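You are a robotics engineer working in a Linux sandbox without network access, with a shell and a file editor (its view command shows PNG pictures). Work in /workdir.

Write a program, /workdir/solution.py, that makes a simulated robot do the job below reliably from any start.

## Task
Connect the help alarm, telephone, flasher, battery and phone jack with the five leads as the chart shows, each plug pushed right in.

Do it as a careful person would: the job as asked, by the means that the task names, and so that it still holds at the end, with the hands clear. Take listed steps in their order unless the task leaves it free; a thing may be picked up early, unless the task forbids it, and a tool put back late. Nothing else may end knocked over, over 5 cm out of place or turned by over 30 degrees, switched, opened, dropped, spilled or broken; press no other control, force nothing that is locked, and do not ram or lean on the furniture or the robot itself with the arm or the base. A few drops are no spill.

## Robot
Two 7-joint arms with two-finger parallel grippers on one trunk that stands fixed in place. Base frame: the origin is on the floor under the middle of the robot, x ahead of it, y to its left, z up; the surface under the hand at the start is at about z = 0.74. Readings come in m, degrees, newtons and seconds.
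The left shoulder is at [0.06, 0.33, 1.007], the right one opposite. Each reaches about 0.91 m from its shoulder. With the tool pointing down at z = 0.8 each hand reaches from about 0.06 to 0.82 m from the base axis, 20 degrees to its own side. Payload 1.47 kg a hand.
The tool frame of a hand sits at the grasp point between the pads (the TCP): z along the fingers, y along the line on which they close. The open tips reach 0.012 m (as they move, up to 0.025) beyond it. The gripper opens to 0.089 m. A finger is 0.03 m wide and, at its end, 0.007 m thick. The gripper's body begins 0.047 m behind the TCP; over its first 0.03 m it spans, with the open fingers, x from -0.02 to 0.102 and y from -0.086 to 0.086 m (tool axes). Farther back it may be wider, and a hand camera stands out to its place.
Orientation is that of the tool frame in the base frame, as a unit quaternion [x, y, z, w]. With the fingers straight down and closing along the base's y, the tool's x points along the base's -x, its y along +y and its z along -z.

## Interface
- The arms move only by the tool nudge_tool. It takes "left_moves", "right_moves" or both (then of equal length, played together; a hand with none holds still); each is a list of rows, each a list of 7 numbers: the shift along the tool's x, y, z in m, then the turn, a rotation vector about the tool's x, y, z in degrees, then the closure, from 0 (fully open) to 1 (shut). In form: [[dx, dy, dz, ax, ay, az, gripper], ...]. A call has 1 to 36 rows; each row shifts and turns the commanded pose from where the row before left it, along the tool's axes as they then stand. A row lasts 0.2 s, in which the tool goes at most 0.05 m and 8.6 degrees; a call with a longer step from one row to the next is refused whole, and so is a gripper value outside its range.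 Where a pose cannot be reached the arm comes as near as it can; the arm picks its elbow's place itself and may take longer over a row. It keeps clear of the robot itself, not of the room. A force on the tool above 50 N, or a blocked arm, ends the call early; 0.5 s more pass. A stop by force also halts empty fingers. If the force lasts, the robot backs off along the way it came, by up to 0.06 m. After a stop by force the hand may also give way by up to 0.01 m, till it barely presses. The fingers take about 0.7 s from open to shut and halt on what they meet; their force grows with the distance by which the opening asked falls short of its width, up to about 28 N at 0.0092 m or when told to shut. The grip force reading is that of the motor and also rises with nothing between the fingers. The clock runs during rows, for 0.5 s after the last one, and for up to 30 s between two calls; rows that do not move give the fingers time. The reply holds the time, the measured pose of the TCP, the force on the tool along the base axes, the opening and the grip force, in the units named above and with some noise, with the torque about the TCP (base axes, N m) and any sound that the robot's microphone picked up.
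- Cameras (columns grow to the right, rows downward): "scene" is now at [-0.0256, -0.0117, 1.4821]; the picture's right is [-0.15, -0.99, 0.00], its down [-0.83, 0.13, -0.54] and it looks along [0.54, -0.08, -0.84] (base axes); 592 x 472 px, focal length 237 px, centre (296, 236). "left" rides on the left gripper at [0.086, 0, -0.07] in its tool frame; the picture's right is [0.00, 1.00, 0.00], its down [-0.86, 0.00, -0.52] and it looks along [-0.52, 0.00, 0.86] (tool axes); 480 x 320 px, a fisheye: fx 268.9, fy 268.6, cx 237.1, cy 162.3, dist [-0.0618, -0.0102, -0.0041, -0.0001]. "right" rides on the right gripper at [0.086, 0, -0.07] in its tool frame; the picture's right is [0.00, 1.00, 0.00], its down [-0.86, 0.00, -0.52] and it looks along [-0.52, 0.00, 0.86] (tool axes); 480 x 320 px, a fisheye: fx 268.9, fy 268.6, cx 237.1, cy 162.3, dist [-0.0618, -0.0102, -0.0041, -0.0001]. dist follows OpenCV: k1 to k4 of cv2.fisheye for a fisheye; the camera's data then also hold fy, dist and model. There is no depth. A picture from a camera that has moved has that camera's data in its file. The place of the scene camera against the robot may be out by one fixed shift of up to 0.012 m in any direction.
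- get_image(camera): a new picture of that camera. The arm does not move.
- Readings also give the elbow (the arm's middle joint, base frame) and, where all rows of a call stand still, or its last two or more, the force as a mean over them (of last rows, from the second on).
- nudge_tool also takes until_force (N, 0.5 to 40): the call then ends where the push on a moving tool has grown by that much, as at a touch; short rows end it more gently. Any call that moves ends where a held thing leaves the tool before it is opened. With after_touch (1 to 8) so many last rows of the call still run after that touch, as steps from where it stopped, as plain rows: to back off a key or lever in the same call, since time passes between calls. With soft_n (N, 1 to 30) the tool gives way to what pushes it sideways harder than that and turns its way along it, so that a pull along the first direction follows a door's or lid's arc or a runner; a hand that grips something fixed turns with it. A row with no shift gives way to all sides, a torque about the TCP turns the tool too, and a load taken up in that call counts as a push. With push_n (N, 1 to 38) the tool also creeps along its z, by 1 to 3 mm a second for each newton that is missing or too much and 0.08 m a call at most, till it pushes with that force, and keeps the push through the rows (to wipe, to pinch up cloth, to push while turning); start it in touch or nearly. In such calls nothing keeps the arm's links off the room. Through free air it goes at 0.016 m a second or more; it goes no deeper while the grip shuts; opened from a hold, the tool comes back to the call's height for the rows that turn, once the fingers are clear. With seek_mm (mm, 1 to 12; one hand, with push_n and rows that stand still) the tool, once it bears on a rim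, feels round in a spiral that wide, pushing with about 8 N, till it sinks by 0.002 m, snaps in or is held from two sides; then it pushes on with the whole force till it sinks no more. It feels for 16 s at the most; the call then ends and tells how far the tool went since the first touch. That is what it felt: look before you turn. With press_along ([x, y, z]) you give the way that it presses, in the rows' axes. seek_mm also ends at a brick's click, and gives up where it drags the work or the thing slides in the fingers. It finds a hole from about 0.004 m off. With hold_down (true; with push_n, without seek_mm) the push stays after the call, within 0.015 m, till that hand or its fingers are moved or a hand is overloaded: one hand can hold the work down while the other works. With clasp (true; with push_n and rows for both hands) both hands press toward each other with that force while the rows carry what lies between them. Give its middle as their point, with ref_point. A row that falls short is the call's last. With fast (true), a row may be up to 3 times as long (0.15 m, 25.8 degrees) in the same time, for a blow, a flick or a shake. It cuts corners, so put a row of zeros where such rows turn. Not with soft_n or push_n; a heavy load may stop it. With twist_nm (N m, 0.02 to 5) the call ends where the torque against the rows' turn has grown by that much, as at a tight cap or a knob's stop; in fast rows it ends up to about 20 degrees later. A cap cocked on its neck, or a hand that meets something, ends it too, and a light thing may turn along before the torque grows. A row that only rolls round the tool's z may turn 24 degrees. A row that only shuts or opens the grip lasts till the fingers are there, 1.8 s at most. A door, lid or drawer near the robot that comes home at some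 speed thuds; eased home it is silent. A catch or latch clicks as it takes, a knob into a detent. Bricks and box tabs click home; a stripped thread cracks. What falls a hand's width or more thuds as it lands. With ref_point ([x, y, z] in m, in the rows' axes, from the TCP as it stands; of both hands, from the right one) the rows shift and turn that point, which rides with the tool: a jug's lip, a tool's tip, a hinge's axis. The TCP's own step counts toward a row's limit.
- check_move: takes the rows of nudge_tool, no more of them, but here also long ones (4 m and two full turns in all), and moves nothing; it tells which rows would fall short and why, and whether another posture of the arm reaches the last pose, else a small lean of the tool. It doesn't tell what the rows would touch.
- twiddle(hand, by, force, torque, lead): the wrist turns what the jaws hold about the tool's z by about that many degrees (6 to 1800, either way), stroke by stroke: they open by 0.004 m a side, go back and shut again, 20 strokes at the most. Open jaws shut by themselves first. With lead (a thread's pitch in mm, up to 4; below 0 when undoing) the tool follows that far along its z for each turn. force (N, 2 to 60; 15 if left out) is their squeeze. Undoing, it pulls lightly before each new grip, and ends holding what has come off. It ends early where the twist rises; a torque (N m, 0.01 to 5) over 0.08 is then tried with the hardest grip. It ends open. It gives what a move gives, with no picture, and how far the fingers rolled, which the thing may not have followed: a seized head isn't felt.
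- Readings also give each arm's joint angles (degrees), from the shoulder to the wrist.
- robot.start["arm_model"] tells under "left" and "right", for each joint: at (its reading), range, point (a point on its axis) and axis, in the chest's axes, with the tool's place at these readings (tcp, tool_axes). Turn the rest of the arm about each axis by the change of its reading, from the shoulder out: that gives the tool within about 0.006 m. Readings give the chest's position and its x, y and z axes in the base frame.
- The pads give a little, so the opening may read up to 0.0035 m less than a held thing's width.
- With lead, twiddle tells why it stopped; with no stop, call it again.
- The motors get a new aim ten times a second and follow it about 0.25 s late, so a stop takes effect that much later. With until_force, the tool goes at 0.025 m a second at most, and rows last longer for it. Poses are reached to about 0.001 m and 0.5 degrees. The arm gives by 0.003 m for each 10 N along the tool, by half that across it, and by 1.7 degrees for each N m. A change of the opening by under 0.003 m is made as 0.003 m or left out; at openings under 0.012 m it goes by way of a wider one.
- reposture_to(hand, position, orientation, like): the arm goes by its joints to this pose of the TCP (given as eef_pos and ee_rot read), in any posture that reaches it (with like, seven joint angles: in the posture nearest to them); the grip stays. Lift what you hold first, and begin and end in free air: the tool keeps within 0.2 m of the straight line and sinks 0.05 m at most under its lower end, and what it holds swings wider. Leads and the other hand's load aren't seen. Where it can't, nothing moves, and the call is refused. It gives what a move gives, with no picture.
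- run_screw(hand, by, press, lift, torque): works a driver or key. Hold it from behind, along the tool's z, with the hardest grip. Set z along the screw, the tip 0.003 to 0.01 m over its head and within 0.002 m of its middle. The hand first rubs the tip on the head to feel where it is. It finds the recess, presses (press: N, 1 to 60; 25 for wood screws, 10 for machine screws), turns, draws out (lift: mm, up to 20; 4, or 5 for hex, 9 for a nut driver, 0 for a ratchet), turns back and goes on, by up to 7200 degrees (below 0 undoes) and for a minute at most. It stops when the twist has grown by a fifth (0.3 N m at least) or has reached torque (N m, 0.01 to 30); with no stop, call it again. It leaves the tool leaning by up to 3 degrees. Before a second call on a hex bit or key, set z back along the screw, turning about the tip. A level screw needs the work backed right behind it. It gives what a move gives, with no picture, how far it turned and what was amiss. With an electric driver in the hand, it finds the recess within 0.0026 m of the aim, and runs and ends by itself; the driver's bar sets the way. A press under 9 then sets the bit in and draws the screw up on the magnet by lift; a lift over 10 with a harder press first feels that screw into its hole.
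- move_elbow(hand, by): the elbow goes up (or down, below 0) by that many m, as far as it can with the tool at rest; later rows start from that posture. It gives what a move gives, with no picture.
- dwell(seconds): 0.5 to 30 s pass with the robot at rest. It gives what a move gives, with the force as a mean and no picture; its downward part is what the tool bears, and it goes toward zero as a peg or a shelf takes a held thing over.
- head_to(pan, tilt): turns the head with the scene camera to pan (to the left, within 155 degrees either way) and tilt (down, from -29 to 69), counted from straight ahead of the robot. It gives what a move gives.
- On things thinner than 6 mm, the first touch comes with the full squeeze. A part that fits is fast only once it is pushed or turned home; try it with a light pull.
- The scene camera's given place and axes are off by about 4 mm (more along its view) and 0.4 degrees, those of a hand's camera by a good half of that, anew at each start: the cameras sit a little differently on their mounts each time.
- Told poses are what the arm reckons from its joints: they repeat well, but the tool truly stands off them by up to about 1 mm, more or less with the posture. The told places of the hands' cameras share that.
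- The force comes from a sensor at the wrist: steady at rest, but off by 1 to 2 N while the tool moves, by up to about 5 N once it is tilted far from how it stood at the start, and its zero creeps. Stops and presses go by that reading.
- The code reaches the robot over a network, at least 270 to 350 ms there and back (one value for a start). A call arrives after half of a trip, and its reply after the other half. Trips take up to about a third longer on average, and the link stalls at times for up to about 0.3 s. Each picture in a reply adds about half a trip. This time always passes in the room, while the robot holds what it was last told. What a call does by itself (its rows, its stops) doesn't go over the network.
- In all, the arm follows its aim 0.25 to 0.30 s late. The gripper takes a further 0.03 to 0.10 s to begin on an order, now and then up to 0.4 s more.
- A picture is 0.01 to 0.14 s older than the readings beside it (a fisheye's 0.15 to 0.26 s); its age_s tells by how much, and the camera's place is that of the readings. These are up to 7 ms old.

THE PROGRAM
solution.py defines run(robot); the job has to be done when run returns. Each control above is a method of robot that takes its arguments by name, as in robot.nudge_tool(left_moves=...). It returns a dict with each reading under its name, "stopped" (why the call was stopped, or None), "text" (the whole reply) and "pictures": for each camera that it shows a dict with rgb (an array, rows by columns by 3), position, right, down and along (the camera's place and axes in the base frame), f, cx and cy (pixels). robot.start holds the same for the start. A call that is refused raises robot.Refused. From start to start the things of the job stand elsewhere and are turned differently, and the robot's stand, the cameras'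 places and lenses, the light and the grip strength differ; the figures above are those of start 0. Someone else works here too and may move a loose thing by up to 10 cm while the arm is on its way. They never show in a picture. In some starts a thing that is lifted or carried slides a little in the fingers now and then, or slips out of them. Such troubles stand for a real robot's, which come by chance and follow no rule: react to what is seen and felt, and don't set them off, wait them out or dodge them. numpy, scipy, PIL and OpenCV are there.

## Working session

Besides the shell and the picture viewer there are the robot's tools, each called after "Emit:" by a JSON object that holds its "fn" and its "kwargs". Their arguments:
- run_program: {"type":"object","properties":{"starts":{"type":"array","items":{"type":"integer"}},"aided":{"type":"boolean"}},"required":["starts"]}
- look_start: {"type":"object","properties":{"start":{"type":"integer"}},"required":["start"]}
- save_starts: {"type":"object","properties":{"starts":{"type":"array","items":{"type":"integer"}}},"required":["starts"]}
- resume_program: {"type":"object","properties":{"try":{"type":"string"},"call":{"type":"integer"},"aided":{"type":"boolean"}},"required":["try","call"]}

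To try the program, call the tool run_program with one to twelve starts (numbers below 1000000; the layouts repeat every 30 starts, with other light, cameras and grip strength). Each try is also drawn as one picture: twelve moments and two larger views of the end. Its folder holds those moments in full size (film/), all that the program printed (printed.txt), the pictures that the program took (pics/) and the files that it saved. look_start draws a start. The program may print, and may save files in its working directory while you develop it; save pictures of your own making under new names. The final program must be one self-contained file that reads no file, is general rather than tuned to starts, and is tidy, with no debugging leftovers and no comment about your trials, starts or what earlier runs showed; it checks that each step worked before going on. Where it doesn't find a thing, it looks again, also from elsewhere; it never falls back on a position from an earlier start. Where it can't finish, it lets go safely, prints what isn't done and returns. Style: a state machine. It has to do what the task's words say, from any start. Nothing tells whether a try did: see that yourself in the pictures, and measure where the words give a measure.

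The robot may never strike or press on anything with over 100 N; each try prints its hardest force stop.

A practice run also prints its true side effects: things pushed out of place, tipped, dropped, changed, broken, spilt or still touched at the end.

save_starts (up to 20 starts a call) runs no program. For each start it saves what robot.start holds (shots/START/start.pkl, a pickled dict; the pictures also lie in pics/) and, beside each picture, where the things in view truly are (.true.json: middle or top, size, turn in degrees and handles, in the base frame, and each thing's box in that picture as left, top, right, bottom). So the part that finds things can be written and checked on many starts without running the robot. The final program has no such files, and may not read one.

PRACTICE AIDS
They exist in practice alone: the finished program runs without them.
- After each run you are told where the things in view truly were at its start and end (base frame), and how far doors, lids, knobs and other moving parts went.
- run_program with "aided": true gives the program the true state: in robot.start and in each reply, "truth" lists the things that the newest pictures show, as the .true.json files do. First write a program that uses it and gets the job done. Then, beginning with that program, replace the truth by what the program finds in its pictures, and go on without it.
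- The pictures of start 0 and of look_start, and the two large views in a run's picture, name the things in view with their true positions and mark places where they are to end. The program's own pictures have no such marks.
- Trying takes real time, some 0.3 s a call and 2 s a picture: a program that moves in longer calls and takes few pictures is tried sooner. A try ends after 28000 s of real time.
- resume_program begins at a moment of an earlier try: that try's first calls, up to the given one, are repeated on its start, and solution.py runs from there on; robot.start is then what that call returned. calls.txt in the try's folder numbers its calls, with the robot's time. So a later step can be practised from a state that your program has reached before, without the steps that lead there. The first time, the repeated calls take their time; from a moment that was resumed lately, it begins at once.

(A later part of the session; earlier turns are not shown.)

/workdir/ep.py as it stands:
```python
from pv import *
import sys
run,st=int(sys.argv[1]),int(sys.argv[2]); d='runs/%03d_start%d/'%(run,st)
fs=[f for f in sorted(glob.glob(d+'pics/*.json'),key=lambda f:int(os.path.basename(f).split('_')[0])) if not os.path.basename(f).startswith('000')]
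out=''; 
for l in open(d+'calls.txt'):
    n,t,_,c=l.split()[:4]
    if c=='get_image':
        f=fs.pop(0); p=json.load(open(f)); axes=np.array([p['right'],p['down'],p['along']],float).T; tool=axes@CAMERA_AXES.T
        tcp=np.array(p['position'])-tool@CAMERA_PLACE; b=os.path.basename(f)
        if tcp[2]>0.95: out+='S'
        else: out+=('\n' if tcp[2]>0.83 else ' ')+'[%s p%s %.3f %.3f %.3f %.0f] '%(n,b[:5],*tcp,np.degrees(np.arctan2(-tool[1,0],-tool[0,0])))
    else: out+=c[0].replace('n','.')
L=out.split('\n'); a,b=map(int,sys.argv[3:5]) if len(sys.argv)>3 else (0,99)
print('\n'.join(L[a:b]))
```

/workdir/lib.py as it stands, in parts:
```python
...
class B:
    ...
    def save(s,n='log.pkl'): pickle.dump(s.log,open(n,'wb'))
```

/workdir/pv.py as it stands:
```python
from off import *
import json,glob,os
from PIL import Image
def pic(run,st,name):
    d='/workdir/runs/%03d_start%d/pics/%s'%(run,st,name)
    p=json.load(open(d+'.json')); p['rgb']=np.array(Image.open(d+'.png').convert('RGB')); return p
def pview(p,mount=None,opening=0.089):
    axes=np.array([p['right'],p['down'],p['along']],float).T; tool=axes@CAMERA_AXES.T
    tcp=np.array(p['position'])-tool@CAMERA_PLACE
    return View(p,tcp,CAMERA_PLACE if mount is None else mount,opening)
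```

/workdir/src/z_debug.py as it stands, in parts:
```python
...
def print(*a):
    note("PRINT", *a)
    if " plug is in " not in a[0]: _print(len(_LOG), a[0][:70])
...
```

```bash
cd /workdir && sed -n 1,140p solution.py
```

```text
"""Wire up the help station: five leads, ten plugs, each pushed right into its socket.

All poses are in the robot's base frame, in metres; angles are in degrees. A flat pose is
(x, y, yaw), where yaw is the way in which a plug points or is pushed into a device's face.
"""
from collections import Counter, defaultdict, namedtuple
from contextlib import suppress
from copy import copy
from dataclasses import dataclass
from enum import Enum, auto
from functools import lru_cache
from itertools import islice, product

import cv2
import numpy as np
from scipy.spatial.transform import Rotation

# --------------------------------------------------------------------------- the things

TABLE = 0.740
PLUG_AXIS = 0.0065      # height of a lying plug's axis over the table
SOCKET_AXIS = 0.036     # height of every socket over the table
BODY = 0.026            # length of a plug's body
BOOT = 0.023            # from a plug's middle back to where its cord begins
CORD = 0.41             # length of a lead's cord
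CORD_WIDTH = 0.0036

Kind = namedtuple("Kind", "width nose hole keyed")
FLAT = Kind(width=0.015, nose=0.0125, hole=(0.013, 0.009), keyed=True)
PIN = Kind(width=0.013, nose=0.014, hole=(0.004, 0.004), keyed=False)
BARREL = Kind(width=0.013, nose=0.010, hole=(0.006, 0.006), keyed=False)

FIXED = np.inf

# Friction is the push (N) that a device takes before it slides.
# Lettering is given by its width, foot and head; a mark on a device's top by its shade, its
# stretch forward and to the left of the face's middle, and its height. Holds are bare places
# on the top (forward, left), away from all controls, where a hand may hold the device down.
Socket = namedtuple("Socket", "side kind label")
Device = namedtuple("Device", "shade width depth height peak foot friction title labels mark sockets holds",
                    defaults=[()])
DEVICES = {
    "help alarm": Device(
        "pale", 0.216, 0.13, 0.081, 0.089, 0.005, 6.0, (0.081, 0.068, 0.0765), (0.0505, 0.059),
        ("red", (0.046, 0.084), (-0.060, -0.024), 0.089),
        {"LINE": Socket(0.078, FLAT, 0.025), "PHONE": Socket(0.026, FLAT, 0.038),
         "BELL": Socket(-0.026, PIN, 0.029), "POWER": Socket(-0.078, BARREL, 0.038)},
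        [(0.102, -0.084), (0.098, 0.004), (0.095, 0.045), (0.095, 0.084)]),
    "battery": Device(
        "charcoal", 0.114, 0.16, 0.087, 0.087, 0.006, 19.0, (0.057, 0.0725, 0.082), (0.051, 0.059),
        ("pale", (0.060, 0.098), (-0.034, 0.034), 0.087),
        {"12 V": Socket(0.028, BARREL, 0.022), "5 V": Socket(-0.028, BARREL, 0.016)},
        [(0.105, -0.020), (0.105, 0.020), (0.055, 0.046)]),
    "flasher": Device(
        "pale", 0.116, 0.09, 0.080, 0.145, 0.002, FIXED, (0.054, 0.066, 0.0745), (0.049, 0.057),
        ("orange", (0.030, 0.060), (-0.015, 0.015), 0.112),
        {"BELL": Socket(0.028, PIN, 0.029), "POWER": Socket(-0.028, BARREL, 0.038)}),
    "telephone": Device(
        "pale", 0.146, 0.15, 0.081, 0.109, 0.0055, 7.5, (0.074, 0.0665, 0.075), (0.0505, 0.059),
        ("keys", (0.045, 0.105), (-0.050, 0.006), 0.085),
        {"LINE": Socket(0.0, FLAT, 0.025)},
        [(0.139, -0.025), (0.014, -0.040), (0.014, -0.052)]),
    "phone jack": Device(
        "pale", 0.057, 0.05, 0.080, 0.080, 0.0025, FIXED, (0.049, 0.068, 0.0735), (0.049, 0.0575),
        ("wood", (0.062, 0.075), (-0.020, 0.020), 0.080),
        {"LINE": Socket(0.0, FLAT, 0.025)}),
}

# The chart: the two sockets (its ends) that each lead joins.
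CHART = {
    "grey": (("phone jack", "LINE"), ("help alarm", "LINE")),
    "blue": (("help alarm", "PHONE"), ("telephone", "LINE")),
    "yellow": (("help alarm", "BELL"), ("flasher", "BELL")),
    "red": (("battery", "12 V"), ("help alarm", "POWER")),
    "black": (("battery", "5 V"), ("flasher", "POWER")),
}

# Shades are told by brightness, warmth and greenness against the table's wood (log ratios).
# Each rule names one of these, a value that is not yet the shade and one that plainly is.
BRIGHT, WARM, GREEN = range(3)
SHADES = {
    "red": [(GREEN, -0.17, -0.42), (WARM, -0.60, -0.30)],
    "yellow": [(GREEN, 0.13, 0.37)],
    "blue": [(WARM, -0.75, -1.20)],
    "grey": [(WARM, -0.25, -0.55), (WARM, -1.25, -0.95), (BRIGHT, -0.15, 0.20)],
    "black": [(WARM, -0.15, -0.45), (WARM, -1.20, -0.90), (BRIGHT, 0.00, -0.30)],
    "orange": [(WARM, 0.25, 0.55), (GREEN, -0.25, -0.10), (GREEN, 0.35, 0.20)],
    "pale": [(WARM, -0.12, -0.28), (BRIGHT, -0.45, -0.10)],
    "charcoal": [(BRIGHT, -0.45, -0.80)],
    "sooty": [(BRIGHT, -0.15, -0.60), (WARM, -1.00, -0.70), (GREEN, -0.30, -0.15)],
}
# Warmth and greenness of each lead's plugs, for telling how much of a pixel a plug covers.
TINTS = {"red": (0.50, -0.54), "yellow": (0.64, 0.42), "blue": (-1.55, -0.12),
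         "grey": (-0.66, -0.07), "black": (-0.56, -0.08)}
# Seen from close behind, a plug's tint seems to lie so far ahead of its body.
SEEMS_AHEAD = {"red": 0.0, "yellow": -0.0018, "blue": -0.0007, "grey": -0.0008, "black": 0.003}

UP = np.array([0.0, 0.0, 1.0])


def kind_of(colour):
    device, label = CHART[colour][0]
    return DEVICES[device].sockets[label].kind


def socket_of(end):
    return DEVICES[end[0]].sockets[end[1]]


def far_end(colour, end):
    return CHART[colour][1 - CHART[colour].index(end)]


def ahead(yaw):
    return np.array([np.cos(np.radians(yaw)), np.sin(np.radians(yaw)), 0.0])


def leftward(yaw):
    return ahead(yaw + 90)


def wrap(angle):
    return (angle + 180) % 360 - 180


def place(poses, points):
    """Base coordinates of points (forward, left, height over the table) of things at flat poses."""
    poses, points = np.asarray(poses, float)[..., None, :], np.atleast_2d(points)
    cos, sin = np.cos(np.radians(poses[..., 2])), np.sin(np.radians(poses[..., 2]))
    x = poses[..., 0] + cos * points[:, 0] - sin * points[:, 1]
    y = poses[..., 1] + sin * points[:, 0] + cos * points[:, 1]
    return np.stack([x, y, np.broadcast_to(TABLE + points[:, 2], x.shape)], -1)


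def spot(pose, forward=0.0, left=0.0, height=0.0):
    return place(pose, (forward, left, height))[0]


def around(pose, moves):
    """The flat poses that are so far forward, to the left and turned from one."""
```

```bash
cd /workdir && export OMP_NUM_THREADS=1 && python3 ep.py 42 376 | cut -c1-420 | sed -n 1,60p | tail -32; echo; echo ---361; python3 ep.py 42 361 | cut -c1-330 | sed -n 18,48p
```

```text
rr.SS.SSr..
[12 p015_r 0.473 -0.468 0.843 -35] .. [15 p019_r 0.476 -0.472 0.767 -35] .......rr.SS.SSr..
[34 p044_r 0.451 -0.274 0.841 -6] .. [37 p048_r 0.451 -0.273 0.767 -8] ... [41 p053_r 0.545 -0.440 0.797 1] ............r.SS.SSr..
[64 p082_r 0.533 -0.385 0.842 -45] ... [68 p087_r 0.533 -0.387 0.767 -44] ... [72 p092_r 0.543 -0.383 0.796 0] ..............r.SS.SSr..
[97 p121_r 0.460 -0.193 0.842 53] .r..
[102 p127_r 0.463 -0.191 0.843 54] .........r.SS.SSr..
[122 p151_r 0.499 -0.261 0.840 38] .. [125 p154_r 0.499 -0.260 0.765 37] ... [129 p159_r 0.534 -0.282 0.795 0] r...... [137 p168_r 0.534 -0.282 0.796 0] ................rr.SS.SSrr..
[166 p200_r 0.493 -0.098 0.842 -10] .. [169 p203_r 0.495 -0.098 0.767 -11] ... [173 p208_r 0.531 -0.226 0.796 0] r..... [180 p215_r 0.531 -0.226 0.796 0] ...............rr.SS.SSrr..
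[208 p246_l 0.514 -0.011 0.843 28] .. [211 p249_l 0.518 -0.007 0.769 30] ... [215 p253_l 0.516 -0.128 0.798 -0] r.... [221 p260_l 0.515 -0.128 0.798 -0] .................rr.SS.SSr..
[250 p291_l 0.448 0.037 0.844 -13] .. [253 p294_l 0.449 0.039 0.768 -11] ... [257 p298_l 0.517 0.028 0.797 -0] r..... [264 p306_l 0.516 0.028 0.797 -0] ...............rr.SS.SSr..
[291 p334_r 0.555 -0.325 0.842 57] .
[293 p336_r 0.551 -0.319 0.841 44] .r..
[298 p342_r 0.491 -0.372 0.839 -7] .r.SS.SSr..
[310 p354_r 0.554 -0.326 0.843 56] .
[312 p356_r 0.551 -0.319 0.843 43] .........r.SS.SSrr..
[333 p379_l 0.492 -0.189 0.844 37] .. [336 p382_l 0.494 -0.186 0.768 33] ... [340 p387_l 0.516 -0.076 0.798 -0] r.... [346 p393_l 0.516 -0.076 0.798 -0] .............................rr.SS.SSrr..
[388 p437_r 0.472 0.211 0.842 -10] .. [391 p440_r 0.473 0.211 0.767 -11] ... [395 p444_r 0.525 -0.020 0.797 -1] r..... [402 p451_r 0.524 -0.020 0.798 -1] ................rr.SS.SSr..
[430 p481_l 0.456 0.128 0.843 -3] .. [433 p484_l 0.457 0.129 0.769 -4] .......r.SS.SSr..
[451 p502_l 0.483 0.266 0.843 55] .. [454 p506_l 0.485 0.269 0.768 56] ... [458 p510_l 0.527 0.159 0.799 9] r....... [467 p519_l 0.527 0.159 0.798 9] ................rr.SS.SSr..
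[495 p548_l 0.514 0.204 0.843 19] ... [499 p552_l 0.515 0.206 0.767 17] ... [503 p556_l 0.541 0.307 0.797 1] .............r.SS.SS

---361
[431 p483_l 0.369 0.328 0.843 76] ... [435 p487_l 0.372 0.332 0.768 77] .......r.SS.SSrr..
[454 p508_r 0.449 0.183 0.841 12] .. [457 p511_r 0.453 0.186 0.766 13] .......rr.SS.SSr..
[476 p531_l 0.446 0.188 0.844 -8] .. [479 p534_l 0.450 0.188 0.769 -9] .......r.SS.SSr..
[497 p553_l 0.411 0.330 0.843 48] ... [501 p557_l 0.411 0.328 0.768 49] ...rr.rr.....r.SS.SSr..
[525 p582_l 0.445 0.179 0.843 -17] ... [529 p586_l 0.448 0.180 0.768 -18] ... [533 p590_l 0.448 0.378 0.799 7] . [535 p592_l 0.452 0.381 0.798 7] ............................r.SS.SSr..
[574 p632_l 0.433 0.233 0.843 39] ... [578 p636_l 0.437 0.235 0.769 40] ... [582 p640_l 0.468 0.207 0.798 13] . [584 p642_l 0.473 0.209 0.799 13] r...... [592 p651_l 0.473 0.209 0.799 13] ...............rr.SS.SS
```

```bash
cd /workdir && export OMP_NUM_THREADS=1 && python3 ep.py 42 361 | cut -c1-330 | sed -n 8,18p; echo ---358; python3 ep.py 42 358 | cut -c1-330 | tail -12; echo ---351;  python3 ep.py 42 351 | cut -c1-330 | tail -8; python3 - <<'E'
from PIL import Image
import glob
d='runs/042_start376/pics/'
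names=['379_left','382_left','387_left','393_left']
last=sorted(glob.glob(d+'*_right.png'),key=lambda f:int(f.split('/')[-1].split('_')[0]))[-1]
im=Image.new('RGB',(1920,1280))
for i,n in enumerate(names[1:]):
    im.paste(Image.open(d+n+'.png').resize((960,640),Image.LANCZOS),((i%2)*960,(i//2)*640))
im.paste(Image.open(last).rotate(180).crop((40,110,280,270)).resize((960,640),Image.LANCZOS),(960,640))
im.save('tmp.png'); print(last)
E
```

```text
[252 p294_r 0.529 -0.366 0.842 -3] ....r.SS.SSr..
[267 p310_r 0.529 -0.368 0.843 -21] ..........r.SS.SSrr..
[289 p334_r 0.487 -0.352 0.842 -16] .
[291 p336_r 0.499 -0.346 0.842 -20] .r..
[296 p341_r 0.481 -0.342 0.842 -22] .
[298 p343_r 0.472 -0.337 0.843 -20] ..........r.SS.SSrr..
[320 p367_r 0.542 -0.369 0.842 -32] .r..
[325 p372_r 0.526 -0.355 0.843 -32] .........r.SS.SSrr..
[346 p394_l 0.470 -0.115 0.843 26] .. [349 p398_l 0.470 -0.113 0.768 25] ... [353 p402_l 0.498 -0.009 0.798 5] r.... [359 p408_l 0.498 -0.009 0.798 5] .................rr.SS.SSrr..
[389 p439_l 0.370 0.246 0.843 7] .. [392 p443_l 0.373 0.248 0.768 7] ... [396 p447_l 0.493 0.044 0.798 5] r..... [403 p454_l 0.493 0.044 0.799 5] ................rr.SS.SSr..
[431 p483_l 0.369 0.328 0.843 76] ... [435 p487_l 0.372 0.332 0.768 77] .......r.SS.SSrr..
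---358
[457 p511_l 0.586 0.039 0.844 86] .... [462 p516_l 0.586 0.045 0.769 87] ... [466 p520_l 0.671 -0.037 0.799 15] r...... [474 p529_l 0.671 -0.037 0.799 15] ...............rr.SS.SSrr..
[502 p558_l 0.559 0.249 0.843 23] .. [505 p561_l 0.561 0.250 0.767 24] ... [509 p565_l 0.647 0.064 0.797 15] r..... [516 p572_l 0.646 0.064 0.797 15] ...............rr.SS.SSr..
[543 p600_l 0.525 0.330 0.843 67] .. [546 p603_l 0.526 0.333 0.768 69] ... [550 p607_l 0.593 0.247 0.797 12] r...... [558 p616_l 0.593 0.246 0.798 12] ................rr.SS.SSr..
[586 p644_l 0.562 0.180 0.843 65] .
[588 p646_l 0.564 0.187 0.843 64] .. [591 p649_l 0.563 0.183 0.767 66] ... [595 p654_l 0.564 0.388 0.796 12] ..............r.SS.SSr..
[620 p679_r 0.582 -0.077 0.842 27] .r..
[625 p684_r 0.569 -0.087 0.842 28] ..........r.SS.SSr..
[646 p706_r 0.610 -0.165 0.841 -18] .
[648 p708_r 0.609 -0.170 0.842 1] .
[650 p710_r 0.613 -0.165 0.842 -15] .... [655 p715_r 0.597 -0.167 0.768 2] .....r.SS.SSr.S.Sr..
[676 p737_r 0.609 -0.158 0.842 -27] .
[678 p739_r 0.609 -0.163 0.842 -13] .... [683 p744_r 0.608 -0.158 0.767 -17] . [685 p746_r 0.604 -0.159 0.767 -17] ... [689 p750_r 0.676 -0.183 0.796 14] r....... [698 p759_r 0.675 -0.183 0.796 14] ..............................rr.SS.SS
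---351
[185 p223_l 0.623 0.279 0.843 -23] .. [188 p226_l 0.625 0.278 0.768 -23] ... [192 p231_l 0.637 0.043 0.798 -12] r...... [200 p239_l 0.637 0.043 0.798 -12] ...............rr.SS.SSrr..
[228 p270_r 0.488 -0.253 0.842 -45] .... [233 p275_r 0.489 -0.255 0.767 -46] ... [237 p280_r 0.627 -0.010 0.798 -12] r..... [244 p287_r 0.625 -0.010 0.798 -12] ..................rr.SS.SSr..
[274 p319_r 0.437 -0.282 0.841 -99] .. [277 p322_r 0.435 -0.282 0.767 -98] ... [281 p327_r 0.563 -0.306 0.796 -12] ...............r.SS.SSr..
[307 p354_r 0.567 -0.264 0.842 -11] ... [311 p358_r 0.568 -0.263 0.767 -9] ........r.SS.SSr..
[330 p378_r 0.540 -0.340 0.842 -35] ... [334 p383_r 0.540 -0.339 0.767 -36] . [336 p385_r 0.535 -0.335 0.766 -36] ... [340 p389_r 0.552 -0.360 0.797 -12] ...... [347 p396_r 0.553 -0.362 0.798 -12] . [349 p398_r 0.550 -0.361 0.793 -12] ..............r.SS.SSr..
[374 p424_l 0.655 0.219 0.843 -3] .. [377 p428_l 0.650 0.220 0.768 -4] .......r.SS.SSr..
[395 p447_l 0.654 0.332 0.843 46] .. [398 p450_l 0.656 0.334 0.768 46] ... [402 p454_l 0.691 0.223 0.797 -13] r...... [410 p462_l 0.691 0.223 0.798 -13] ..............rr.SS.SSr..
[436 p489_l 0.660 0.270 0.843 20] ... [440 p493_l 0.666 0.272 0.768 22] . [442 p496_l 0.663 0.271 0.768 22] ... [446 p500_l 0.710 0.369 0.798 -13] ............r.SS.SS
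runs/042_start376/pics/576_right.png
```

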